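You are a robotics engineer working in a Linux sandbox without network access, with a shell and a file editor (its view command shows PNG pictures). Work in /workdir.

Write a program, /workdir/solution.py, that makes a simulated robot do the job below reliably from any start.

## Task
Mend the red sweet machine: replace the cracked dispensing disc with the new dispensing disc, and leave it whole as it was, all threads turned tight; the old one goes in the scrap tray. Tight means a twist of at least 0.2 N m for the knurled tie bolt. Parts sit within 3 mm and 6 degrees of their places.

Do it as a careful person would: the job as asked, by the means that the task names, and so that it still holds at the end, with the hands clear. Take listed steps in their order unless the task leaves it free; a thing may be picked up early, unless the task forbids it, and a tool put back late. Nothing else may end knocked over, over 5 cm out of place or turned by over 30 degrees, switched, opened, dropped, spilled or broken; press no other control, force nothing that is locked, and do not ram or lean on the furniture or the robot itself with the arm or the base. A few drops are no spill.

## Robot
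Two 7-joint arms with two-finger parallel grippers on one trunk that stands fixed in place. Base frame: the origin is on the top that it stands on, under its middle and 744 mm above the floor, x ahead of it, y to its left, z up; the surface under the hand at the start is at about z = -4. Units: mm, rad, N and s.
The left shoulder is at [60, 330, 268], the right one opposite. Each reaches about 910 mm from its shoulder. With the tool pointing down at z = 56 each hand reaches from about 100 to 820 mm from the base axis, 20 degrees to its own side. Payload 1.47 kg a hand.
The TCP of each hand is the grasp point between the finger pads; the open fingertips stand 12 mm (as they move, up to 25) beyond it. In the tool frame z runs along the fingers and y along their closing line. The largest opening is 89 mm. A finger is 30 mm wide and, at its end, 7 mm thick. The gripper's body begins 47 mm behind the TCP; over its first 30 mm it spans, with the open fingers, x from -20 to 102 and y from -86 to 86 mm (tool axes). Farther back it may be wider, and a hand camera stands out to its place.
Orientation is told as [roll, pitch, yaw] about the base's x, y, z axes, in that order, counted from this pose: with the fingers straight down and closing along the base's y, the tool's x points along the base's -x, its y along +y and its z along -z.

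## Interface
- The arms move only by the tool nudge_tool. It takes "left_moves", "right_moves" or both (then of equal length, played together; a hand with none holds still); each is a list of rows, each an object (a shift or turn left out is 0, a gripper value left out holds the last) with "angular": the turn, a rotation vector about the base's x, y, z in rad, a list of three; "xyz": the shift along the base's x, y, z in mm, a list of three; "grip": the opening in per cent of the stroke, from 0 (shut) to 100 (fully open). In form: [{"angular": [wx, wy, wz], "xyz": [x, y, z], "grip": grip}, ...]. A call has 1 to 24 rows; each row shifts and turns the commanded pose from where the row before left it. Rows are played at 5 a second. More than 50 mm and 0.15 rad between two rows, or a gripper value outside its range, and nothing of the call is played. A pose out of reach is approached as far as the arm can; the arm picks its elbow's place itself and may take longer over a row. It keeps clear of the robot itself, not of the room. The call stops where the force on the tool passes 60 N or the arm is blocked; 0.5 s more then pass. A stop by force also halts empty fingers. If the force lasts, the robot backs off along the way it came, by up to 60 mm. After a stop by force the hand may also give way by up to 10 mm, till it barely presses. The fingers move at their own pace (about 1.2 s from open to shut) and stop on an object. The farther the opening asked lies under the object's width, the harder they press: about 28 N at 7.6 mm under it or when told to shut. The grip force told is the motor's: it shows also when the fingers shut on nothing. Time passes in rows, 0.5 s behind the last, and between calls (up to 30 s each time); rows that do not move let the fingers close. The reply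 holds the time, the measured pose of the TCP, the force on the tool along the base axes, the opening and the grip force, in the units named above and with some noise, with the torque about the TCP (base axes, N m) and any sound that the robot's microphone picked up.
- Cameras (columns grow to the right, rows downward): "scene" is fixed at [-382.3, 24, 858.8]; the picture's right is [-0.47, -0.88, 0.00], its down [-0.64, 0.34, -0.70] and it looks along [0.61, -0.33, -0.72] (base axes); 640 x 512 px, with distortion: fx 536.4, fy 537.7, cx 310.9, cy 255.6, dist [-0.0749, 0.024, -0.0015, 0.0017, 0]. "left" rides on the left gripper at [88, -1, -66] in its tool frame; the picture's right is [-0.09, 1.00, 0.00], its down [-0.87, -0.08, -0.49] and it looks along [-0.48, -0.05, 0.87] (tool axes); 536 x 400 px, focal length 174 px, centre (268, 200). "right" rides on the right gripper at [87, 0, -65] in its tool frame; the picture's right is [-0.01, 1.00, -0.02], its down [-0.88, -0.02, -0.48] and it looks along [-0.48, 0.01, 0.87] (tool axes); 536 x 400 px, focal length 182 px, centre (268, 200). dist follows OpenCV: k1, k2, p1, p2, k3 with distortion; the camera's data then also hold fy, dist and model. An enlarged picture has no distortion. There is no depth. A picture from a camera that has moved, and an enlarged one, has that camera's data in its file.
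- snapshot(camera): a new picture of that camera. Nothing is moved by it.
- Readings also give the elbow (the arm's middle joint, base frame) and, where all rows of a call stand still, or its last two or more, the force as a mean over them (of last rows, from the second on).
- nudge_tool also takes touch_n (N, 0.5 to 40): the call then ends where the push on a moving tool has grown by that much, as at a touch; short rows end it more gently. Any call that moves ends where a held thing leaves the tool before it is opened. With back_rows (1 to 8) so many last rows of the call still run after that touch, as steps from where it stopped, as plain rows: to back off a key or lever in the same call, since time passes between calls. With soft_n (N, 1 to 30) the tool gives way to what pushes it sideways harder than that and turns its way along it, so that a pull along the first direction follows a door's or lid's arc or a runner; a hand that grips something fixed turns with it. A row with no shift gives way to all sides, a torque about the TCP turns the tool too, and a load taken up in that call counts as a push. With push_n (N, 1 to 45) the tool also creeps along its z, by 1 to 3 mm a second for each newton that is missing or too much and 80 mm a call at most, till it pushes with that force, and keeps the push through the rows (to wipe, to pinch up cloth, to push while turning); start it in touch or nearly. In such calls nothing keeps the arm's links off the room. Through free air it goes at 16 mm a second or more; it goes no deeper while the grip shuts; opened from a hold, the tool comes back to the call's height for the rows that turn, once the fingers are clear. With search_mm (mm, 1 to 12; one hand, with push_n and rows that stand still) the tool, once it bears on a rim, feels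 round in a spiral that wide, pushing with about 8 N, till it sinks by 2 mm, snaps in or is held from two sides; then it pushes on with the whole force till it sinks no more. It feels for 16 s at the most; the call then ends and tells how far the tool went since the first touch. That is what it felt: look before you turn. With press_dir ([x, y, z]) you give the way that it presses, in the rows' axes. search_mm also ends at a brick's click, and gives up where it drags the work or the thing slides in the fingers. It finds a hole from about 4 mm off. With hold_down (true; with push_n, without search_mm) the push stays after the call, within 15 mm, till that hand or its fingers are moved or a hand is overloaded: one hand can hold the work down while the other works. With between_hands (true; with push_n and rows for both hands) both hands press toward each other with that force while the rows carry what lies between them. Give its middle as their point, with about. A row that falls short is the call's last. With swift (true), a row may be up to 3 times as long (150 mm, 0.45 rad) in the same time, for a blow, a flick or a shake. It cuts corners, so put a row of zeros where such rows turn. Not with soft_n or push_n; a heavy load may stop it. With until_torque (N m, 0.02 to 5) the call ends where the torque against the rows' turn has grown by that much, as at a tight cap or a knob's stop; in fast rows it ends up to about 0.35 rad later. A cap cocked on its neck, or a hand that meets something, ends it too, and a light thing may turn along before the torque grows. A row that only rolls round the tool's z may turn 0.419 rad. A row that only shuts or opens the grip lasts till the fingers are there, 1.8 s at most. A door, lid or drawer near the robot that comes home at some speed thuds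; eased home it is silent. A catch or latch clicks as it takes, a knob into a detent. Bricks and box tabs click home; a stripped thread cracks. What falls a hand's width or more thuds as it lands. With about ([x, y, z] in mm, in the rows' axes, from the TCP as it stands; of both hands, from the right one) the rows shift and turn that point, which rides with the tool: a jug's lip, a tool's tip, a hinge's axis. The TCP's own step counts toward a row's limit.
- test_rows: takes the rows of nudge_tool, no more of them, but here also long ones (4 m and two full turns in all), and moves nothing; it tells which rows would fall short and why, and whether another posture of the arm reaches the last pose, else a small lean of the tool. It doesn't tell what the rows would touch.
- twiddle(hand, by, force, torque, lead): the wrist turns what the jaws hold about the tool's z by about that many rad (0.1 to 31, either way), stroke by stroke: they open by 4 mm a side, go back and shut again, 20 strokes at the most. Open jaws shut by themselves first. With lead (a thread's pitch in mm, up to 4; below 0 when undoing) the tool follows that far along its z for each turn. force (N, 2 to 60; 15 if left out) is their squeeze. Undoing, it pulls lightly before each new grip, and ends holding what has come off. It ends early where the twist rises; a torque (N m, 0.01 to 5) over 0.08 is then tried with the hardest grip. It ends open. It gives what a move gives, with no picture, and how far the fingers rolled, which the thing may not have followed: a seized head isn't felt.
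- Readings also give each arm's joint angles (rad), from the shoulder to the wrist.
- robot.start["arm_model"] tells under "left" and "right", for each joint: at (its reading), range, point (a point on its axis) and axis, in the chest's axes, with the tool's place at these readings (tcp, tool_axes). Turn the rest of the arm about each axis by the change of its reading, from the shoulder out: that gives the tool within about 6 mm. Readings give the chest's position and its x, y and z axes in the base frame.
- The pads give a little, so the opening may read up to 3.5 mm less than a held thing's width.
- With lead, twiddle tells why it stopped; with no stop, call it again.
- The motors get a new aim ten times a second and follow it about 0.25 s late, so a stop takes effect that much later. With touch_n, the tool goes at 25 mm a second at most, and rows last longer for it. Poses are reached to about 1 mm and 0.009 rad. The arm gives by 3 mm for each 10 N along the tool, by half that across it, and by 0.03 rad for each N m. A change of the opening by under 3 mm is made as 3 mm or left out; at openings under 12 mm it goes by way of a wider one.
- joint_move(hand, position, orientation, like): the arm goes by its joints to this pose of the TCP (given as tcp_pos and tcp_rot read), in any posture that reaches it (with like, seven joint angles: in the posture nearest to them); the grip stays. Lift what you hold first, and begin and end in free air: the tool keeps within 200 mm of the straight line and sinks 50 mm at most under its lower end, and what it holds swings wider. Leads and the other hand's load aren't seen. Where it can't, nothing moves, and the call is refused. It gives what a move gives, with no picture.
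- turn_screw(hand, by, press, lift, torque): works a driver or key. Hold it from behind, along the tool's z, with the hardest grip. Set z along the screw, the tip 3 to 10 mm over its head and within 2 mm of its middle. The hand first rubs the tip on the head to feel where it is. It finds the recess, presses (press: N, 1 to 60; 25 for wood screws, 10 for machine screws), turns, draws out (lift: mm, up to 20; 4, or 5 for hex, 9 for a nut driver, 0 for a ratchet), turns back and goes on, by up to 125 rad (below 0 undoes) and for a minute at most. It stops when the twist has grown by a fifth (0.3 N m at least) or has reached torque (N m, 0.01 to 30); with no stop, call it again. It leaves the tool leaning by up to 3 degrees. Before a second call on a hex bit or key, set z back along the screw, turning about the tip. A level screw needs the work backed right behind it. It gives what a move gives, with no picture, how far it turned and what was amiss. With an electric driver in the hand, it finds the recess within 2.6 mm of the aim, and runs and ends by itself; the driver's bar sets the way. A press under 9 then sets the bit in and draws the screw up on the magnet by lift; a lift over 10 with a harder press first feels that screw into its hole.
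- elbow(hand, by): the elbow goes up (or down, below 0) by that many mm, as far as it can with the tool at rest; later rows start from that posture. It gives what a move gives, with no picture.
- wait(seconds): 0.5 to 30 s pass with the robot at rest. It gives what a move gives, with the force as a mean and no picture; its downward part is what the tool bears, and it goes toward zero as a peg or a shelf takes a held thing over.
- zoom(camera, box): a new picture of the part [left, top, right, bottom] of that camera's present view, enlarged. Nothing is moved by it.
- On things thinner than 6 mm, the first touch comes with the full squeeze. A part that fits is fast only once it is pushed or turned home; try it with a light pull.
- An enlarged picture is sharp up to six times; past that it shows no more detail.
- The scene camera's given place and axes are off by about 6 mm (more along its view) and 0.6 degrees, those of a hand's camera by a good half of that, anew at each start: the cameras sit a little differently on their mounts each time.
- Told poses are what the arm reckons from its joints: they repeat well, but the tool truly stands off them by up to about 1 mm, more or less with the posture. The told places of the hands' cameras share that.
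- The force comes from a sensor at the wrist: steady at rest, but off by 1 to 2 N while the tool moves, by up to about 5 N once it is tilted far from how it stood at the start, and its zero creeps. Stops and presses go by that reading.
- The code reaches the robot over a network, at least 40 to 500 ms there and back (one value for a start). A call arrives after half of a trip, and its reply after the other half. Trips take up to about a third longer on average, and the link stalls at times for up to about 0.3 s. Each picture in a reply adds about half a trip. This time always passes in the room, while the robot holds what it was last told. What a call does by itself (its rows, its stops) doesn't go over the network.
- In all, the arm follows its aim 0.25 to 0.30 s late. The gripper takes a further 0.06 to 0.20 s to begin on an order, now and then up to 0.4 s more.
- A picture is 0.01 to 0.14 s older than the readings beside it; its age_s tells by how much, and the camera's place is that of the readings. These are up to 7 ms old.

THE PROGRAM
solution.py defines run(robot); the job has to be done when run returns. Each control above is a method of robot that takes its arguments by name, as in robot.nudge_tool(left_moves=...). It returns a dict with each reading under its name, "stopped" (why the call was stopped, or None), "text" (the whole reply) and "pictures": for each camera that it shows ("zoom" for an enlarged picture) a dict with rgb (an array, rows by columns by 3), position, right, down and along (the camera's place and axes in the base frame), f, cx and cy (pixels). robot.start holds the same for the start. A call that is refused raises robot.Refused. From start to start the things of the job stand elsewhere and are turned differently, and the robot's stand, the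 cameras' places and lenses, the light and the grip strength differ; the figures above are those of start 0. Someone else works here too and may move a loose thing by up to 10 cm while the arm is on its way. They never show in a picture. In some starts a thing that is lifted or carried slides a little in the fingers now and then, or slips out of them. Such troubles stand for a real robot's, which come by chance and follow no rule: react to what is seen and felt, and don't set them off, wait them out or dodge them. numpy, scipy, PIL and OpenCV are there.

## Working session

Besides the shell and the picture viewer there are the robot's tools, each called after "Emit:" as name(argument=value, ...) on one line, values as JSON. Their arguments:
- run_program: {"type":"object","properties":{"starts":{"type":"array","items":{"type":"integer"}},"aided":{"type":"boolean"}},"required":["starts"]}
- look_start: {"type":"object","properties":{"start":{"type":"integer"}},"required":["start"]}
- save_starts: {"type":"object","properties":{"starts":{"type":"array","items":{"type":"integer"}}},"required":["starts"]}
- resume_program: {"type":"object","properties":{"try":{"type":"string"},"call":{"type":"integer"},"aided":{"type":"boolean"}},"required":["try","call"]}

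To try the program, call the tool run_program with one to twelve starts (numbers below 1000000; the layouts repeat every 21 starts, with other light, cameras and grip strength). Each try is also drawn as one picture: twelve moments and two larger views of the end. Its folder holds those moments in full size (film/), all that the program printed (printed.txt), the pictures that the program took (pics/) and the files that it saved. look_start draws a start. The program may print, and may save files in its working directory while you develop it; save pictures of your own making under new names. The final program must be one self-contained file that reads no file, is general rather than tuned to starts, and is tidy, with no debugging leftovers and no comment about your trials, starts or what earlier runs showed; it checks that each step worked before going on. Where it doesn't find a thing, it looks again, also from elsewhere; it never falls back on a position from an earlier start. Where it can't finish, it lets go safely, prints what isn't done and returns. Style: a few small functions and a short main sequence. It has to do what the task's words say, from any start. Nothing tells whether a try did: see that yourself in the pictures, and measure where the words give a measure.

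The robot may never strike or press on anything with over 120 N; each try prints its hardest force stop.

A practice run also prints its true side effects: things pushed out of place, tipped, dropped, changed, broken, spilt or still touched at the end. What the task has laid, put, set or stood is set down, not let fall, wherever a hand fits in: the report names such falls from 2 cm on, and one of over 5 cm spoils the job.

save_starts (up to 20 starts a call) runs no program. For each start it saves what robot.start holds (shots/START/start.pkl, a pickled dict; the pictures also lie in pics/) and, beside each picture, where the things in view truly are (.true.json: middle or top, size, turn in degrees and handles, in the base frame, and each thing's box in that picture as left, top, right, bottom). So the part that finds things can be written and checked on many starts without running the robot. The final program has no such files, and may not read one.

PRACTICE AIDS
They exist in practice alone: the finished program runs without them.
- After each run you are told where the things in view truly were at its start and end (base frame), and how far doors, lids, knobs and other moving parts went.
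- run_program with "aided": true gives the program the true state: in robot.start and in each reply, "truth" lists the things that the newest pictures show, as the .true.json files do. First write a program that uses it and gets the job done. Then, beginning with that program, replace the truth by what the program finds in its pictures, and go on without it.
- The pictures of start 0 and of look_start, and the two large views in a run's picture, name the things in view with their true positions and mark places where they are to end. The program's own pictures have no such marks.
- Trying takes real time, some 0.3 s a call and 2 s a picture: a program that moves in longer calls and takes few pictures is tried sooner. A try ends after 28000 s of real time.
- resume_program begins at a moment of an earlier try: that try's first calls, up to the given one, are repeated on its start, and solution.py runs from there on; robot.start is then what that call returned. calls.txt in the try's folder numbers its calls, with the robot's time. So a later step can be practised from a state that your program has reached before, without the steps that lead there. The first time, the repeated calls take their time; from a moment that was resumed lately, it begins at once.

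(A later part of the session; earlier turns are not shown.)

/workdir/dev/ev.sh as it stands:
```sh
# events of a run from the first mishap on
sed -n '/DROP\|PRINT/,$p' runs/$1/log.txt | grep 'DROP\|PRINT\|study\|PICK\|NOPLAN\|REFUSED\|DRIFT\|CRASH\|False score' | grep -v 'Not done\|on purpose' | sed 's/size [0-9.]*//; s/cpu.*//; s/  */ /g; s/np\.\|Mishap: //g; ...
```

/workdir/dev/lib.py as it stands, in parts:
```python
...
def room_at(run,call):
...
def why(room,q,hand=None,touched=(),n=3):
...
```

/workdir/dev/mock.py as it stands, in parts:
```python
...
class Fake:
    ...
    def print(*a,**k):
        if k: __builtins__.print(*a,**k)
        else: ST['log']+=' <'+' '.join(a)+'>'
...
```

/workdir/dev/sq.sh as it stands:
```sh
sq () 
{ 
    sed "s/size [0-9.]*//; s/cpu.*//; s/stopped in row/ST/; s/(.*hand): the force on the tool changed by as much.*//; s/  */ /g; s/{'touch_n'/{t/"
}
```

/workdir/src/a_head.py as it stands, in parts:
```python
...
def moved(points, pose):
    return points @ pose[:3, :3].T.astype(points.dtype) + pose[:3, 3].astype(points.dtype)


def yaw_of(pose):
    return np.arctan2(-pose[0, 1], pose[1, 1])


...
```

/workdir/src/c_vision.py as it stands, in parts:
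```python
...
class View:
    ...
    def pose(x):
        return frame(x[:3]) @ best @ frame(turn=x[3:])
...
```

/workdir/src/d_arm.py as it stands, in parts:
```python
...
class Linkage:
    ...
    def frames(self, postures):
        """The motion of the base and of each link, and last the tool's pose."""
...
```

```bash
cd /workdir; source dev/sq.sh; awk '$2>225 && $2<345' runs/036_start145/log.txt | sq | cut -c1-250
```

```text
116 226.3 . nudge r 1r [0. 0. 0.] 0.00 > [ 33.7 -175. 241.3] F [ 0.1 0. -0.1] T [ 0. 0. -0.01] w 40.7 
117 228.6 . nudge r 8r [0. 0. 0.] -3.00 > [ 33.5 -175.6 241.4] F [ 0.1 0.1 -0.1] T [-0.03 0. -0.01] w 40.7 
118 229.5 . nudge r 1r [ 0. 0.2 -0.9] 0.00 > [ 33.9 -176.1 240.4] F [-0.1 -0.3 0. ] T [ 0.04 -0.02 -0.01] w 40.7 
119 231.0 . nudge r 1r [0. 0. 0.] 0.00 > [ 33.9 -176.2 240.2] F [-0.2 0. 0.1] T [-0.03 -0.02 -0.01] w 28.1 
120 231.9 . nudge r 1r [0. 0. 5.] 0.00 > [ 34.4 -175.3 245.2] F [-0.3 -0.2 -0.5] T [ 0.02 -0.05 -0.01] w 28.1 
121 232.8 . nudge r 1r [ 0. 0. -5.] 0.00 > [ 34.1 -175.6 240.2] F [-1.9 -0.2 -0.1] T [-0.05 0.01 -0.01] w 28.1 
122 234.1 . nudge r 1r [0. 0. 0.] 0.00 > [ 34.1 -175.6 240.1] F [ 0. -0.3 0.2] T [ 0.03 0. -0.01] w 40.7 
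123 235.6 . nudge r 4r [ 0. 0. 110.1] 0.00 > [ 34.5 -175.8 351.1] F [-0.2 -0.3 0. ] T [ 0.04 -0.04 -0.02] w 40.7 
123 235.6 DRIFT 0 gap -4 [ 1.16 -1.16 0.22 2.44 0.22 1.84 1.82] [ 1.16 -1.16 0.22 2.44 0.22 1.84 1.82]
123 235.6 ===== take_off tie bolt
124 237.8 . joint r [ 1.35 -0.94 -0.45 2.48 0.46 1.93 1.23] > [ 47.8 -175.6 369.5] F [-0.4 -1.5 0.5] T [ 0.19 -0.13 -0.17] w 40.7 
125 237.8 measure tie bolt True score 0.43 [ 34.19 -175.14 213.53] yaw 173.8 moved [1.1 0.35 0. ] 
126 239.7 . nudge r 3r [ 0.6 -1.1 -114.2] -0.11 > [ 47.7 -177.3 254.3] F [-0.6 -1.4 0.4] T [ 0.17 -0.13 -0.15] w 40.7 
127 241.6 . nudge r 6r [ 0.7 0.6 -21. ] -0.00 {t: 4} > [ 48.6 -175.8 233.9] F [-0.4 -1.3 0.4] T [ 0.16 -0.12 -0.14] w 40.7 
128 243.1 . nudge r 1r [0. 0. 0.] 0.00 > [ 48.1 -176.8 234. ] F [-1.3 -4.8 1.5] T [ 0.12 -0.11 -0.1 ] w 28.5 
129 244.8 . nudge r 1r [ 0. 0. 10.] 0.00 > [ 48.9 -176.4 244. ] F [-0.3 -1.4 0. ] T [ 0.18 -0.11 -0.16] w 28.1 
130 247.5 . nudge r 10r [ -0.8 -0.4 126.2] 0.00 > [ 47.7 -176.4 369.4] F [-0.5 -1.4 0. ] T [ 0.17 -0.13 -0.16] w 28.1 
131 249.4 . joint r [ 1.14 -0.89 -0.33 2.21 0.64 1.9 1.58] > [ 76.5 -132.9 479.8] F [-0.5 -1.1 0. ] T [ 0.09 -0.12 -0.13] w 28.1 
132 251.6 . joint r [ 2.3 -0.69 0.57 2.44 -0.24 1.45 1.83] > [-171.3 -183.3 294. ] F [-0.1 0.8 -0.1] T [-0.18 0.01 -0.04] w 28.1 
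133 252.9 . joint r [ 2.45 -0.35 0.61 2.6 -0.39 1.13 2.23] > [-208.4 -204.5 158.6] F [-0.6 0.6 -0.2] T [-0.17 -0.04 -0.05] w 28.1 
134 254.5 . nudge r 4r [ -0.2 0.1 -90.6] -0.00 > [-207.6 -204.3 67.5] F [0. 0.6 0.2] T [-0.15 0. -0.04] w 0.0 ST 4 (right hand): the held thing left the tool; the commanded pose is now the measured one 
134 254.5 PRINT Mishap: the tie bolt slipped out of the fingers.
135 256.0 . nudge r 1r [0. 0. 0.] 0.00 > [-207.8 -204.2 67.5] F [-0.1 0.6 0.4] T [-0.17 0. -0.04] w 23.9 
135 256.0 ===== take_off tie bolt
136 260.0 . joint r [ 2.45 -0.13 0.09 1.99 0.01 1.38 -0.07] > [-283.8 -97.8 287.7] F [-0.1 -0.3 -0.3] T [ 0.02 -0.04 -0.01] w 23.9 
136 260.0 . dev 0.13 [-0.13 0. 0.12 -0. 0.01 0. -0.01] [-0.11 0.19 -0.24]
138 264.2 . joint r [ 2.67 -0.89 0.25 2.55 0.1 1.43 -1.9 ] > [-178.1 -280.8 287.8] F [0.2 0. 0.2] T [-0.02 0.03 0. ] w 23.9 
140 269.9 . joint r [ 2.04 -1.04 0.02 2.64 0.1 1.5 2.04] > [ -56.6 -158.8 288.2] F [-0.1 -0.2 0.1] T [ 0.02 -0.02 -0.01] w 23.9 
142 280.3 . joint r [ 2.39 -0.93 0.17 2.44 0.02 1.59 1.36] > [-123. -209.2 335.4] F [-0.1 -0.1 0. ] T [ 0. -0.01 -0.01] w 23.9 
143 283.6 . joint r [ 2.69 -0.23 0.13 2.45 -0.2 1.11 -0.74] > [-244. -188.6 165.9] F [0.1 0.3 0. ] T [-0.08 0. -0.02] w 23.9 
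145 288.3 . joint r [ 2.27 -0.7 0.12 2.78 0.11 1.05 2.3 ] > [-139.4 -149. 180.7] F [ 0.1 -0.3 0.3] T [ 0.04 0.01 -0.01] w 23.9 
147 289.9 . joint r [ 2.43 -0.95 -0.04 2.8 0.27 1.23 2.08] > [-152.7 -215.3 226.2] F [ 0.3 -0.8 -0.1] T [ 0.12 0.04 -0.05] w 23.9 
148 293.0 . joint r [ 1.25 -0.09 1.12 2.35 0.17 1.1 0.17] > [-206.2 -95.6 129.3] F [ 0. -1.2 -0.1] T [ 0.16 -0.01 0.02] w 23.9 
149 293.0 study tie bolt wide 0.41 close 0.39 tilt 85 (np.False_, False) 
150 301.1 . joint r [ 2.42 -0.72 0.12 2.81 0.04 0.96 0.39] > [-165.6 -163.6 180.4] F [-0.1 -0.2 0.3] T [ 0.01 -0.02 -0.01] w 23.9 
151 301.1 measure tie bolt True score 0.33 [-190.8 -180.88 6.35] yaw -121.8 moved [ 1.39 -1.43 0. ] 
151 301.1 find_again tie bolt None score 0.33 [-190.8 -180.88 6.35] yaw -121.8 moved [ 6.36 7.49 -0.79] 
152 305.1 . joint r [ 2.63 -0.35 0.41 2.63 -0.46 1.14 2.24] > [-200.6 -196.2 159. ] F [0.2 0.6 0.1] T [-0.14 0.02 -0.02] w 23.9 
153 305.1 measure tie bolt True score 0.36 [-192.53 -179.84 6.35] yaw -122.8 moved [-1.73 1.04 0. ] 
154 307.1 . nudge r 3r [ -1.9 0.9 -114.6] -0.02 > [-201.9 -195.5 44.4] F [ 0.4 0.3 -0.2] T [-0.09 0.04 0.01] w 40.7 
155 309.0 . nudge r 6r [ -0.6 0.2 -22. ] 0.00 {t: 4} > [-203.3 -195.1 22.4] F [0.1 0.3 0.1] T [-0.11 0.01 -0.01] w 40.7 
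156 310.5 . nudge r 1r [0. 0. 0.] 0.00 > [-203.4 -195.1 22.4] F [-0.1 0.3 0.1] T [-0.09 0.01 0. ] w 28.5 
157 311.4 . nudge r 1r [ 0. 0. 10.] 0.00 > [-202.8 -195.3 32. ] F [-0.1 0.5 -0.3] T [-0.15 0. -0.04] w 28.5 
158 314.1 . nudge r 10r [ -0.6 0.2 126.6] -0.00 > [-204. -195.7 159.1] F [ 0.1 0.3 -0.3] T [-0.13 0.02 -0.01] w 28.5 
159 315.5 . joint r [ 2.24 -0.21 0.17 2.58 -0.85 0.73 1.85] > [-180. -2.5 159. ] F [ 0.1 0.4 -0.5] T [-0.11 0.01 -0.01] w 28.5 
159 315.5 . dev 0.1 [-0.1 -0. 0.1 0. 0.02 -0.01 -0.01] [-0.09 0.07 -0.39]
160 317.0 . nudge r 4r [ 0.2 -0.5 -90.8] 0.01 > [-180.4 -2.9 68.3] F [ 0.1 0.5 -0.5] T [-0.13 0.01 -0.01] w 28.5 
161 321.3 . nudge r 24r [ 0. 0. -70.3] 0.00 {t: 3} > [-179.8 -2.4 22.3] F [ 0.1 -0.2 0.3] T [-0.03 -0.02 0. ] w 28.5 ST 18 
162 322.8 . nudge r 1r [0. 0. 0.] 0.00 > [-179.8 -2.4 22.3] F [0.2 0.4 0. ] T [-0.1 0.02 0. ] w 41.0 
163 324.3 . nudge r 4r [ 0. 0. 110.] 0.00 > [-180.1 -3.2 132.2] F [-0.2 0.7 0.2] T [-0.15 -0.01 -0.03] w 41.0 
164 324.3 measure tie bolt True score 0.37 [-173.45 15.6 7.15] yaw -110.7 moved [0.07 0.99 0. ] 
164 324.3 ===== take_off lid
165 328.8 . joint r [ 2.46 -0.61 0.45 2.49 -0.45 1.13 1.72] > [-238.8 -150.9 294.8] F [0. 0.6 0.2] T [-0.14 0.02 -0.01] w 41.0 
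166 330.4 . joint r [ 1.81 -1.12 -0.03 2.5 -0.02 1.76 2.31] > [ 32.9 -175.8 338.5] F [-0.1 -0.5 -0.2] T [ 0.07 -0.02 -0.01] w 41.0 
167 330.4 measure lid True score 0.64 [ 33.51 -175.21 171.05] yaw -0.0 moved [ 0.34 0.54 -0.08] 
168 332.3 . nudge r 3r [ 0.6 0.6 -93.8] -0.00 > [ 34. -175.6 243.7] F [ 0.2 -0.3 -0.2] T [ 0.04 0.02 -0.01] w 38.0 
169 334.2 . nudge r 6r [ -0.5 0.4 -21. ] -0.00 {t: 4} > [ 32.9 -174.9 222.8] F [ 0.1 -0.6 -0.2] T [0.08 0.01 0. ] w 38.0 
170 335.7 . nudge r 1r [0. 0. 0.] 0.00 > [ 32.9 -174.9 223. ] F [-0.1 -0.5 0.3] T [0.08 0. 0.01] w 26.2 
171 336.6 . nudge r 1r [ 0. 0. 10.] 0.00 > [ 32.9 -174.9 233.1] F [ 0.2 -0.5 -0.4] T [0.08 0.02 0. ] w 26.2 
172 338.9 . nudge r 8r [ 0. 0. 104.9] 0.00 > [ 33.1 -174.6 337.8] F [ 0.3 0. -1. ] T [-0.01 0.03 -0.01] w 26.2 
173 341.1 . joint r [ 2.27 -0.58 0.26 2.65 0.16 1.06 1.25] > [-190.7 -164.2 194.4] F [ 0.1 -0.2 -1. ] T [ 0.02 0.01 -0.01] w 26.2 
174 342.8 . joint r [ 2.3 -0.51 0.06 2.72 0.03 0.93 0.5 ] > [-153.3 -118. 159.4] F [-0.1 -0.2 -0.8] T [ 0.02 -0.04 -0.01] w 26.2 
175 344.1 . nudge r 3r [ 0.4 -0.8 -69.3] -0.01 > [-153. -119.6 90.1] F [ 0.2 -0.4 -1.3] T [0.05 0.03 0. ] w 26.2 
```

```bash
cd /workdir; source dev/sq.sh; awk '$2>625 && $2<665' runs/036_start145/log.txt | sq | cut -c1-400
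```

```text
329 626.3 . nudge r 8r [ 0. 0. 105.1] 0.00 > [-152.8 -119.8 158.9] F [ 0.2 -0.5 -1. ] T [0.07 0.03 0. ] w 26.2 
330 629.1 . joint r [ 1.66 -1.12 0.04 2.5 0.04 1.77 -0.94] > [ 33.1 -176. 337.9] F [-0.2 -0.3 -1.1] T [ 0.04 -0.03 0. ] w 26.2 
331 629.1 held lid None score 0.58 [-0.02 -0.3 -0.26] [0.8] 
332 631.2 . nudge r 4r [ -0.7 0.5 -101.5] 0.00 > [ 32.9 -175.2 235.6] F [ 0.2 -0.7 -1. ] T [0.1 0.02 0. ] w 26.2 
333 632.1 . nudge r 1r [-0.5 -0.3 0. ] 0.00 > [ 32.1 -176. 235.8] F [ 0. -0.4 -1. ] T [ 0.05 -0.01 0. ] w 26.2 
334 634.8 . nudge r 10r [ 0. 0. -18.2] 0.00 {t: 3} > [ 32. -175.8 222.6] F [ 0.2 -0.9 0.2] T [0.02 0.02 0. ] w 26.2 ST 10 
335 636.1 . nudge r 1r [0. 0. 0.] 0.00 > [ 32. -175.8 222.5] F [ 0. -0.5 -0.3] T [ 0.08 -0.01 0. ] w 37.6 
336 637.6 . nudge r 4r [ 0. 0. 110.1] 0.00 > [ 32.3 -175.2 332.4] F [-0.2 -0.6 -0.2] T [ 0.1 -0.04 0. ] w 37.6 
337 637.6 measure lid True score 0.60 [ 32.77 -176.1 171.06] yaw -0.0 moved [-0.41 -0.42 0.11] 
337 637.6 ===== fit tie bolt
338 640.8 . joint r [ 2.27 -0.8 0.25 2.4 -0.04 1.7 0.32] > [ -98.8 -194.3 320.8] F [ 0. -0.2 -0.3] T [ 0.02 -0.02 0. ] w 37.6 
339 643.4 . joint r [ 2.15 -0.22 0.27 2.58 -0.83 0.71 1.83] > [-180.2 -1.6 159.5] F [-0.2 0.3 -0.2] T [-0.08 -0.04 -0.02] w 37.6 
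340 643.4 measure tie bolt True score 0.37 [-173.64 15.36 7.15] yaw -110.7 moved [-0.19 -0.24 0. ] 
341 645.3 . nudge r 3r [ 0.1 -0.2 -114.3] -0.00 > [-180.3 -1.6 45.4] F [-0.2 -0.6 -0.7] T [ 0.06 -0.03 0. ] w 41.4 
342 647.2 . nudge r 6r [ 0.2 -0.2 -22.2] 0.00 {t: 4} > [-179.5 -2.4 23. ] F [-0.1 0.3 -0.2] T [-0.07 -0.02 0. ] w 41.4 
343 648.8 . nudge r 1r [0. 0. 0.] 0.00 > [-179.6 -2.4 23.3] F [-0.2 0.4 0.1] T [-0.06 -0.02 0. ] w 28.5 
344 649.6 . nudge r 1r [ 0. 0. 10.] 0.00 > [-179.6 -2.5 33.1] F [-0.1 0.2 -0.6] T [-0.08 -0.01 0. ] w 28.5 
345 652.3 . nudge r 10r [ 0. 0.1 126.4] 0.00 > [-179.9 -2.1 158.9] F [-0.2 0.1 -0.5] T [-0.07 -0.03 -0.02] w 28.5 
345 652.3 REFUSED joint_move [ 2.47 -0.09 0.16 1.92 -0.32 2.11 -0.43] [-124.85 -138.23 337.72] it found no way there; nothing moved
345 652.3 REFUSED joint_move [ 2.33 -0.32 0.38 2.08 -0.16 2.2 -0.36] [ -93.17 -224.06 354.44] it found no way there; nothing moved
346 655.1 . joint r [ 2.29 -0.27 0.31 2.12 -0.47 0.91 1.07] > [-326.2 -23.3 357.9] F [-0.8 -2.7 7.9] T [-0.24 -0.1 -0.05] w 0.0 stopped (right hand): the held thing left the tool; the commanded pose is now the measured one thud, thud
346 655.1 . dev 0.38 [-0.17 0.01 0.07 0.23 -0.16 -0.12 0.38] [ 48.78 55.38 -95.8 ]
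346 655.1 PRINT Mishap: the tie bolt slipped out of the fingers.
347 656.6 . nudge r 1r [0. 0. 0.] 0.00 > [-321.7 -22.7 349. ] F [0. 0.1 0. ] T [-0.05 0. 0.02] w 23.9 thud
347 656.6 ===== fit tie bolt
348 661.9 . joint r [ 2.52 -0.38 0.03 2.05 -0.04 1.39 -2.69] > [-256.9 -107.9 363.9] F [ 0.1 -0.1 -0.3] T [0.02 0.01 0. ] w 23.9 
350 664.8 . joint r [ 1.67 -0.45 0.49 1.76 0.25 1.42 -1.39] > [-242.1 -34.6 493.2] F [-0.2 -0.5 -0.3] T [ 0.08 -0.01 -0.02] w 23.9 
```

```bash
cd /workdir; cat > /tmp/a.py <<'E'
import sys; sys.path.insert(0,'/workdir/dev')
from lib import *
room=room_at('036_start145',345)
for t in room.things:
    if t.pose is not None: print(t.name,t.pose[:3,3],np.degrees(yaw_of(t.pose)).round(),t.size)
a=room.arm; print(a.side,a.posture)
b=room.bolt; print(b.held)
a.load=b
q0=np.array([2.15,-.22,.27,2.58,-.83,.71,1.83]); q1=np.array([2.29,-.27,.31,2.12,-.47,.91,1.07]); qg=q1-np.array([-0.17,0.01,0.07,0.23,-0.16,-0.12,0.38])
for q in np.linspace(q0,qg,9):
    T=a.frames(q[None])[0,8]; print(T[:3,3],T[:3,2],moved(np.array([0,0,-123.]),T@b.held),why(room,q))
E
python3 /tmp/a.py; ls runs/036_start145/film; grep -n "^346\|^ *346" runs/036_start145/calls.txt | cut -c1-400
```

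```text
table [ 179.08 -227.15   -6.88] -77.0 1
wall [ 179.08 -227.15   -5.  ] -77.0 1
leaflet [326.35 -15.02  -9.09] -91.0 1.0160553824509582
scrap tray [ 129.74 -610.09   -6.88] -71.0 0.9484167799208022
bolt stand [ -60.46 -678.83   -9.21] -39.0 0.9889890023640837
machine [  33.18 -175.69   -6.88] -0.0 0.9675468989369976
robot [0. 0. 0.] -0.0 1
tie bolt [-173.45   15.6     7.15] -111.0 0.9675468989369976
lid [  32.77 -176.1   171.06] -0.0 0.9675468989369976
globe [  32.94 -174.96   97.1 ] -0.0 0.9675468989369976
collar [  33.96 -175.11   73.38] -137.0 0.9675468989369976
brush plate [  33.41 -175.62   86.92] -138.0 0.9675468989369976
cracked disc [ 130.76 -610.07   -3.82] 169.0 0.9675468989369976
new disc [  33.27 -175.59   73.64] -135.0 0.9675468989369976
right [ 2.15 -0.22  0.27  2.58 -0.83  0.71  1.83]
None
00_0s.png
01_66s.png
02_123s.png
03_175s.png
04_280s.png
05_396s.png
06_608s.png
07_843s.png
08_1048s.png
09_1227s.png
10_1514s.png
11_1751s.png
346:346 655.1 s joint_moveTraceback (most recent call last):
  File "/tmp/a.py", line 11, in <module>
    T=a.frames(q[None])[0,8]; print(T[:3,3],T[:3,2],moved(np.array([0,0,-123.]),T@b.held),why(room,q))
                                                                                ~^~~~~~~
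ValueError: matmul: Input operand 1 does not have enough dimensions (has 0, gufunc core with signature (n?,k),(k,m?)->(n?,m?) requires 1)
```

View /workdir/runs/036_start145/film.png

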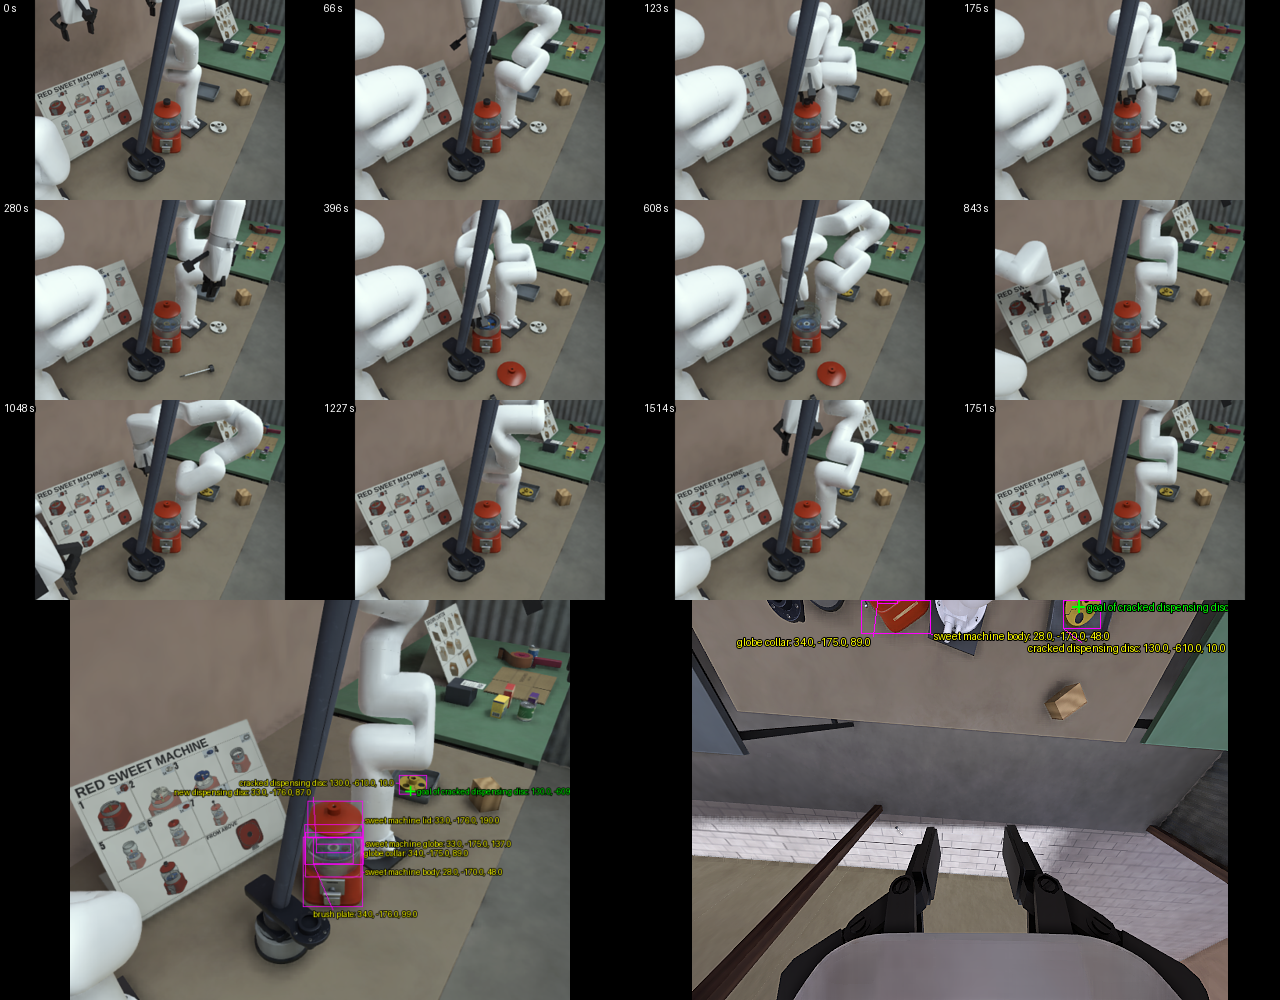

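```bash
cd /workdir; sed -i 's/^b=room.bolt; print(b.held)/b=room.bolt; b.held=inv(b.grasps[0])/; s/why(room,q))/why(room,q),room.edge_gap(T[None,:3,3]))/' /tmp/a.py; python3 /tmp/a.py | tail -9 | cut -c1-260
```

```text
[-183.82   -2.22  161.27] [ 0.19  0.54 -0.82] [-135.68  130.15  133.95] [(37, 'own', (48, 23)), (57, 'robot', 23), (92, 'limit', 4)] [116.08]
[-213.14    4.05  195.5 ] [ 0.15  0.55 -0.82] [-176.9   140.25  168.59] [(37, 'own', (48, 23)), (62, 'robot', 23), (100, 'lid', 7)] [88.89]
[-241.52    5.54  230.81] [ 0.1   0.56 -0.82] [-218.12  144.5   203.78] [(37, 'own', (48, 23)), (68, 'robot', 23), (102, 'lid', 7)] [61.55]
[-268.64    2.42  266.98] [ 0.05  0.57 -0.82] [-259.1   142.91  239.46] [(37, 'own', (48, 23)), (75, 'robot', 23), (104, 'lid', 7)] [34.4]
[-294.21   -5.13  303.84] [-0.01  0.57 -0.82] [-299.54  135.46  275.67] [(37, 'own', (48, 23)), (82, 'robot', 23), (105, 'lid', 7)] [7.8]
[-317.88  -16.89  341.24] [-0.08  0.56 -0.83] [-339.05  122.08  312.51] [(37, 'own', (48, 23)), (89, 'robot', 23), (107, 'lid', 7)] [-17.89]
[-339.34  -32.64  379.08] [-0.14  0.54 -0.83] [-377.14  102.71  350.11] [(37, 'own', (48, 23)), (97, 'robot', 23), (108, 'lid', 7)] [-42.31]
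[-358.24  -52.12  417.24] [-0.22  0.52 -0.83] [-413.19   77.29  388.65] [(37, 'own', (48, 23)), (103, 'limit', 1), (106, 'robot', 23)] [-65.06]
[-374.21  -75.08  455.65] [-0.29  0.49 -0.82] [-446.44   45.83  428.25] [(37, 'own', (48, 23)), (95, 'limit', 1), (111, 'lid', 7)] [-85.73]
```

```bash
cd /workdir; source dev/sq.sh; bash dev/ev.sh 036_start151 | cut -c1-200; n=$(grep -n "does not go into" runs/036_start151/log.txt | head -1 | cut -d: -f1); sed -n "$((n-66)),$((n-36))p" runs/036_start151/log.txt | sq | cut -c1-200; echo ...; sed -n "$((n-3)),$((n+60))p" runs/036_start151/log.txt | sq | cut -c1-200 | grep -v "joint\|dev"
```

```text
509.0 PRINT the lid does not go into its seat.
231 434.7 . nudge r 4r [ -3.1 1.2 -95.7] 0.00 > [172.9 147. 211.6] F [-0.2 -0.3 -0.5] T [ 0.06 -0.05 -0.01] w 4.5 
232 436.3 . nudge r 1r [ 0.1 -0.9 0. ] 0.00 > [170.9 145.6 212.2] F [ 0. -0.4 -0.6] T [ 0.07 -0.03 -0.01] w 4.5 
233 439.6 . nudge r 14r [ 0. 0. -26.7] 0.00 {t: 3} > [171.4 145.8 191. ] F [-0.1 -0.5 0.5] T [ 0.05 -0.04 0. ] w 4.5 ST 14 
234 440.8 . nudge r 1r [0. 0. 0.] 0.00 > [171.4 145.8 190.9] F [-0.1 -0.4 0.1] T [ 0.06 -0.02 0. ] w 24.0 
235 442.2 . nudge r 4r [ 0. 0. 110.1] 0.00 > [171. 146. 300.8] F [-0.2 -0.2 -0.3] T [ 0.03 -0.05 -0.01] w 24.0 
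236 442.2 measure globe True score 0.34 [147.21 102.12 97.06] yaw -0.0 moved [-1.94 -0.59 0. ] 
236 442.2 ===== fit lid
237 447.2 . joint r [ 0.94 -0.38 0.04 2.62 0.02 0.9 1.48] > [248. -54.3 159.8] F [ 0.1 -0.2 -0.1] T [0.02 0.01 0. ] w 24.0 
238 447.2 measure lid True score 0.63 [249.04 -53.87 -6.67] yaw -0.0 moved [ 0.45 -0.17 -0.03] 
239 448.9 . nudge r 3r [ 1. 0.4 -92.9] -0.00 > [249.2 -53.1 67. ] F [-0.7 -0.3 0.5] T [ 0.06 -0.12 0. ] w 38.0 
240 450.7 . nudge r 6r [ -0.2 -0.8 -22.1] 0.00 {t: 4} > [249.8 -54. 45.1] F [-0.3 -0.3 0.1] T [ 0.05 -0.07 -0.01] w 38.0 
241 452.1 . nudge r 1r [0. 0. 0.] 0.00 > [249.8 -53.9 45.1] F [-0.2 -0.3 0. ] T [ 0.03 -0.06 -0.01] w 24.5 
242 452.9 . nudge r 1r [ 0. 0. 10.] 0.00 > [249.2 -54.5 54.6] F [-0.2 -0.4 -1.3] T [ 0.05 -0.04 -0.02] w 24.5 
243 455.1 . nudge r 8r [ 0.6 0.6 105.5] -0.00 > [250.1 -52.9 160.3] F [-0.1 -0.3 -1.1] T [ 0.04 -0.02 -0.01] w 24.5 
244 457.3 . joint r [ 1.07 0.33 0.03 1.44 -0.01 1.38 2.01] > [318.2 179.5 291.6] F [-0.2 -0.3 -1. ] T [ 0.04 -0.04 0. ] w 24.5 
245 458.8 . joint r [ 1.31 -0.13 0.05 1.87 0.01 1.4 1.88] > [148.7 102.3 336.9] F [ 0. -0.3 -0.8] T [ 0.05 -0.02 -0.01] w 24.5 
246 458.8 held lid None score 0.70 [-0.09 0.25 0.31] [0.18] 
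247 460.6 . nudge r 4r [ 1.1 -0. -101.4] -0.00 > [150.9 102.7 234.7] F [-0.1 -0.6 -0.9] T [ 0.08 -0.03 -0.01] w 24.5 
248 461.4 . nudge r 1r [-1.1 -0.4 0. ] 0.00 > [149.4 101.8 235.5] F [ 0. -0.6 -0.8] T [ 0.09 -0.02 0. ] w 24.5 
249 463.4 . nudge r 10r [ 0. 0. -18.7] 0.00 {t: 3} > [149.5 102.6 227. ] F [-0.2 -0.6 0.8] T [-0.02 0.01 -0.01] w 24.5 ST 7 
250 464.2 . nudge r 1r [0. 0. 3.] 0.00 > [149.1 101.7 229.7] F [-0.2 -0.2 -1.2] T [ 0.03 -0.06 -0.01] w 24.5 
251 465.0 . nudge r 1r [0.2 1. 0. ] 0.00 > [149.5 102.6 230.4] F [ 0. -0.1 -1.1] T [ 0.01 -0.02 -0.01] w 24.5 
252 466.4 . nudge r 7r [ 0. 0. -13.6] 0.00 {t: 3} > [149.5 103.4 227.2] F [-0.2 -0.6 0.3] T [ 0.1 -0.07 0. ] w 24.5 ST 4 
253 467.2 . nudge r 1r [0. 0. 3.] 0.00 > [149.6 103.2 229.9] F [-0.2 -0.3 -1.1] T [ 0.05 -0.04 -0.02] w 24.5 
254 468.0 . nudge r 1r [ 0.3 -1.9 0. ] 0.00 > [149.8 100.9 230.5] F [-0.1 -0.1 -1. ] T [ 0.04 -0.01 -0.01] w 24.5 
255 469.3 . nudge r 7r [ 0. 0. -13.7] 0.00 {t: 3} > [150.1 101.4 227.2] F [ 0.1 -0.3 0.2] T [ 0.09 -0.01 0. ] w 24.5 ST 4 
256 470.1 . nudge r 1r [0. 0. 3.] 0.00 > [150. 101.5 230.2] F [-0.4 -0.3 -0.9] T [ 0.04 -0.07 -0.01] w 24.5 
257 470.9 . nudge r 1r [0.5 1.7 0. ] 0.00 > [150.5 102.5 229.5] F [-0.2 -0.6 -0.9] T [ 0.07 -0.03 -0.01] w 24.5 
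258 472.3 . nudge r 7r [ 0. 0. -12.7] 0.00 {t: 3} > [150.7 102.8 227.2] F [ 0. -0.5 0.1] T [ 0.07 -0.04 0. ] w 24.5 ST 4 
259 473.1 . nudge r 1r [0. 0. 3.] 0.00 > [150.5 102.7 229.7] F [-0.1 -0.5 -1.2] T [ 0.07 -0.03 -0.01] w 24.5 
260 473.9 . nudge r 1r [-2.1 -0.7 0. ] 0.00 > [148.3 102.8 230.5] F [ 0. -0.3 -1.2] T [ 0.01 -0.04 0. ] w 24.5 
...
293 506.8 . nudge r 1r [ 0.9 -4.4 0. ] 0.00 > [149.2 100.1 229.8] F [-0.3 0.2 -1.1] T [ 0.02 -0.07 0. ] w 24.5 
294 508.2 . nudge r 7r [ 0. 0. -13.] 0.00 {t: 3} > [149. 100.3 226.9] F [-0.1 -0.3 0.3] T [ 0.11 -0.03 0. ] w 24.5 ST 4 
295 509.0 . nudge r 1r [0. 0. 3.] 0.00 > [149. 100.3 229.7] F [-0.2 -0.2 -1.1] T [ 0.03 -0.04 -0.01] w 24.5 
295 509.0 PRINT Mishap: the lid does not go into its seat.
296 510.2 . nudge r 3r [ 0. 0. 40.] 0.00 > [149.2 99.8 269.7] F [ 0. 0.1 -1.1] T [-0.01 -0.02 -0.02] w 24.5 
299 515.8 . nudge r 3r [ -0.4 -0.4 -70.4] 0.00 > [233.5 -76.5 90. ] F [-0.1 -0.2 -1.1] T [ 0.05 -0.02 -0.02] w 24.5 
300 519.6 . nudge r 24r [ 0. 0. -70.3] 0.00 {t: 3} > [233.9 -76.5 49.8] F [ 0. -0.3 0.5] T [ 0.09 -0.03 -0.01] w 24.5 ST 16 
301 521.5 . nudge r 1r [0. 0. 0.] 0.00 > [233.4 -77.6 48.7] F [ 0.4 -0.6 -0.3] T [0.07 0.04 0. ] w 38.0 
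302 523.0 . nudge r 4r [ 0.5 1.1 111.1] 0.00 > [233.2 -76.3 160.2] F [-0.2 -0.2 -0.1] T [ 0.03 -0.04 -0.01] w 38.0 
302 523.0 ===== fit lid
304 526.1 measure lid True score 0.60 [233.47 -76.4 -6.77] yaw -0.0 moved [0.52 0.44 0.06] 
305 527.9 . nudge r 3r [ 0.2 0.9 -93.5] 0.00 > [232.6 -76.4 65.8] F [-0.1 -0.2 -0.2] T [ 0.01 -0.03 0.02] w 38.0 
306 529.7 . nudge r 6r [ 0.9 0. -21. ] -0.01 {t: 4} > [234. -75.9 45.3] F [-0.3 -0.3 0.2] T [ 0.05 -0.05 0. ] w 38.0 
307 531.1 . nudge r 1r [0. 0. 0.] 0.00 > [233.8 -75.9 45.3] F [-0.3 -0.8 0.2] T [0.12 0.01 0.01] w 24.5 
308 531.9 . nudge r 1r [ 0. 0. 10.] 0.00 > [233.6 -76.2 54.7] F [-0.1 -0.3 -0.8] T [ 0.04 -0.03 -0.01] w 24.5 
309 534.1 . nudge r 8r [ 0.2 0.3 105.6] 0.00 > [233.8 -76.6 161. ] F [-0.1 -0.1 -1.2] T [ 0.02 -0.03 -0.01] w 24.5 
312 538.1 held lid None score 0.70 [-0.07 -0.17 0.54] [0.3] 
313 540.8 . nudge r 4r [ -0.5 0.5 -100.7] 0.00 > [149.1 103.2 237.2] F [ 0. -0.1 -0.9] T [ 0.01 -0.01 0. ] w 24.5 
314 541.6 . nudge r 1r [ 0.2 -0.2 0. ] 0.00 > [149.3 103. 236.7] F [-0.1 -0.2 -0.8] T [ 0.02 -0.03 -0.01] w 24.5 
315 544.1 . nudge r 10r [ 0. 0. -19.9] 0.00 {t: 3} > [149.1 103.6 222.4] F [-0.2 -0.1 0.6] T [-0.05 0. -0.02] w 24.5 ST 10 
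316 545.3 . nudge r 1r [0. 0. 0.] 0.00 > [149.1 103.6 222.4] F [-0.1 -0.4 -0.1] T [ 0.06 -0.02 -0.01] w 38.0 
317 546.7 . nudge r 4r [ 0. 0. 110.] 0.00 > [149.1 102.4 331.9] F [-0.4 -0.3 -0.4] T [ 0.03 -0.07 -0.02] w 38.0 
318 546.7 measure lid True score 0.68 [149.1 103.73 171.25] yaw -0.0 moved [-0.05 1.02 0.95] 
318 546.7 ===== fit tie bolt
320 549.1 measure tie bolt True score 0.37 [365.28 -97.27 7.14] yaw 95.9 moved [-0.52 0.14 0. ] 
321 550.9 . nudge r 3r [ -0.4 0.7 -113.5] 0.00 > [363.9 -77.5 46.4] F [-0.3 0. 0. ] T [ 0. -0.05 0.04] w 40.8 
322 553.4 . nudge r 6r [ -0.5 -1.6 -23.2] -0.01 {t: 4} > [362.7 -79.5 23.1] F [0.2 0.8 2.5] T [ 0.08 -0.03 0.03] w 40.8 
323 554.8 . nudge r 1r [0. 0. 0.] 0.00 > [363.2 -79.9 24. ] F [-0.9 -0.9 6.2] T [0. 0. 0.03] w 28.0 
324 555.6 . nudge r 1r [ 0. 0. 10.] 0.00 > [362.5 -81.3 31.9] F [-0.5 -0.8 -0.5] T [ 0.09 -0.05 0.04] w 28.0 
325 558.2 . nudge r 10r [ 0.7 1.4 127.8] -0.00 > [363.9 -79.5 160.7] F [-0.2 -0.5 -0.8] T [ 0.04 -0.04 0.03] w 28.0 
328 562.1 held tie bolt None score 0.47 [ 0.01 0.02 -3.74] [0.34] 
329 563.4 . nudge r 1r [ 1.3 -0.4 -13.3] -0.00 > [161.6 92.7 354.5] F [-0.5 0.2 -0.5] T [-0.02 -0.05 -0.03] w 28.0 
330 564.2 . nudge r 1r [-0.8 0.3 0. ] 0.00 > [160.3 93.2 354.3] F [-0.5 0.3 -0.3] T [-0.05 -0.08 -0.01] w 28.0 
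331 569.6 . nudge r 24r [ 0. 0. -47.9] 0.00 {t: 3} > [160.3 93.4 306.9] F [-0.7 0.4 -0.5] T [-0.04 -0.07 -0.02] w 28.0 
332 575.0 . nudge r 24r [ 0. 0. -47.9] 0.00 {t: 3} > [160.3 93.9 259. ] F [-0.6 0.3 -0.4] T [-0.03 -0.07 -0.03] w 28.0 
333 578.4 . nudge r 14r [ 0. 0. -28.] 0.00 {t: 3} > [160.1 94.1 234.5] F [-0.4 0.7 0.2] T [ 0.03 -0.04 -0.01] w 28.0 ST 14 
334 579.8 . nudge r 1r [0. 0. 0.] 0.00 > [161. 93.8 234.6] F [-0.7 0.1 0. ] T [ 0.01 -0.05 -0.06] w 40.8 
335 581.1 . nudge r 4r [ -0.9 0.3 109.9] 0.00 > [159.5 93.4 344.8] F [-0.7 0.3 -0.2] T [ 0. -0.05 -0.04] w 40.8 
336 581.1 measure tie bolt True score 0.51 [151.49 102.21 212.71] yaw 133.3 moved [ 2.34 -0.49 0. ] 
336 581.1 ===== tighten tie bolt
338 587.5 measure lid True score 0.48 [149.75 101.73 170.24] yaw -0.0 moved [ 0.66 -2. -1.01] 
339 588.9 . nudge r 2r [ -2.7 0.6 -77.6] 0.00 > [148.5 102.4 261.9] F [-0.3 -0.3 0. ] T [ 0.06 -0.07 0. ] w 40.8 
340 590.7 . nudge r 6r [ 0.6 0.3 -21.7] 0.00 {t: 4} > [149.3 103.3 240.6] F [-0.1 -0.4 0.1] T [ 0.05 -0.03 0. ] w 40.8 
341 592.1 . nudge r 1r [0. 0. 0.] 0.00 > [149.8 103.1 240.7] F [ 1.9 -1.3 0. ] T [-0.03 -0.08 -0.04] w 28.0 
342 593.9 . nudge r 6r [0. 0. 0.] -1.50 {'push_n': 9, 'until_torque': 0.13} > [150.1 102.6 240.5] F [ 1.6 -6.2 8.2] T [-0.03 -0.05 0.02] w 28.0 
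343 595.6 . nudge r 1r [0. 0. 0.] 0.00 > [150.1 102.6 240.4] F [ 0.1 -0.3 0.2] T [ 0.05 0. -0.01] w 40.8 
344 597.1 . nudge r 4r [0. 0. 0.] 1.49 > [149.5 103.2 235.6] F [-0.2 -0.2 0. ] T [ 0.02 -0.04 -0.01] w 40.8 
345 598.0 . nudge r 1r [-0.2 0.1 4.8] 0.00 > [148.9 103.5 241.1] F [ 0. -0.2 -0.2] T [ 0.03 -0.02 -0.01] w 40.8 
346 599.4 . nudge r 1r [0. 0. 0.] 0.00 > [149.9 103. 241. ] F [ 1.9 -1.8 0.2] T [ 0.01 -0.1 -0.03] w 28.0 
347 605.0 . nudge r 19r [ 0. 0. -0.9] -5.60 {'until_torque': 0.13} > [149.6 103. 240. ] F [ 2.5 -0.3 -0.1] T [ 0.09 -0.04 0.02] w 28.0 
348 606.2 . nudge r 1r [0. 0. 0.] 0.00 > [149.2 103.1 240.2] F [-0.1 -0.3 -0.1] T [ 0.04 -0.03 -0.01] w 40.8 
349 609.6 . nudge r 14r [0. 0. 0.] 5.60 > [149.1 103.4 240.4] F [-0.1 -0.4 0. ] T [ 0.06 -0.03 -0.02] w 40.8 
350 610.4 . nudge r 1r [ 0.2 -0.1 -0.9] -0.01 > [149.6 103.3 239.8] F [0. 0. 0.2] T [ 0. -0.01 -0.01] w 40.8 
351 611.6 . nudge r 1r [0. 0. 0.] 0.00 > [149.7 103.3 240. ] F [ 0.7 -0.7 0.2] T [ 0.02 -0.05 -0.01] w 28.0 
```

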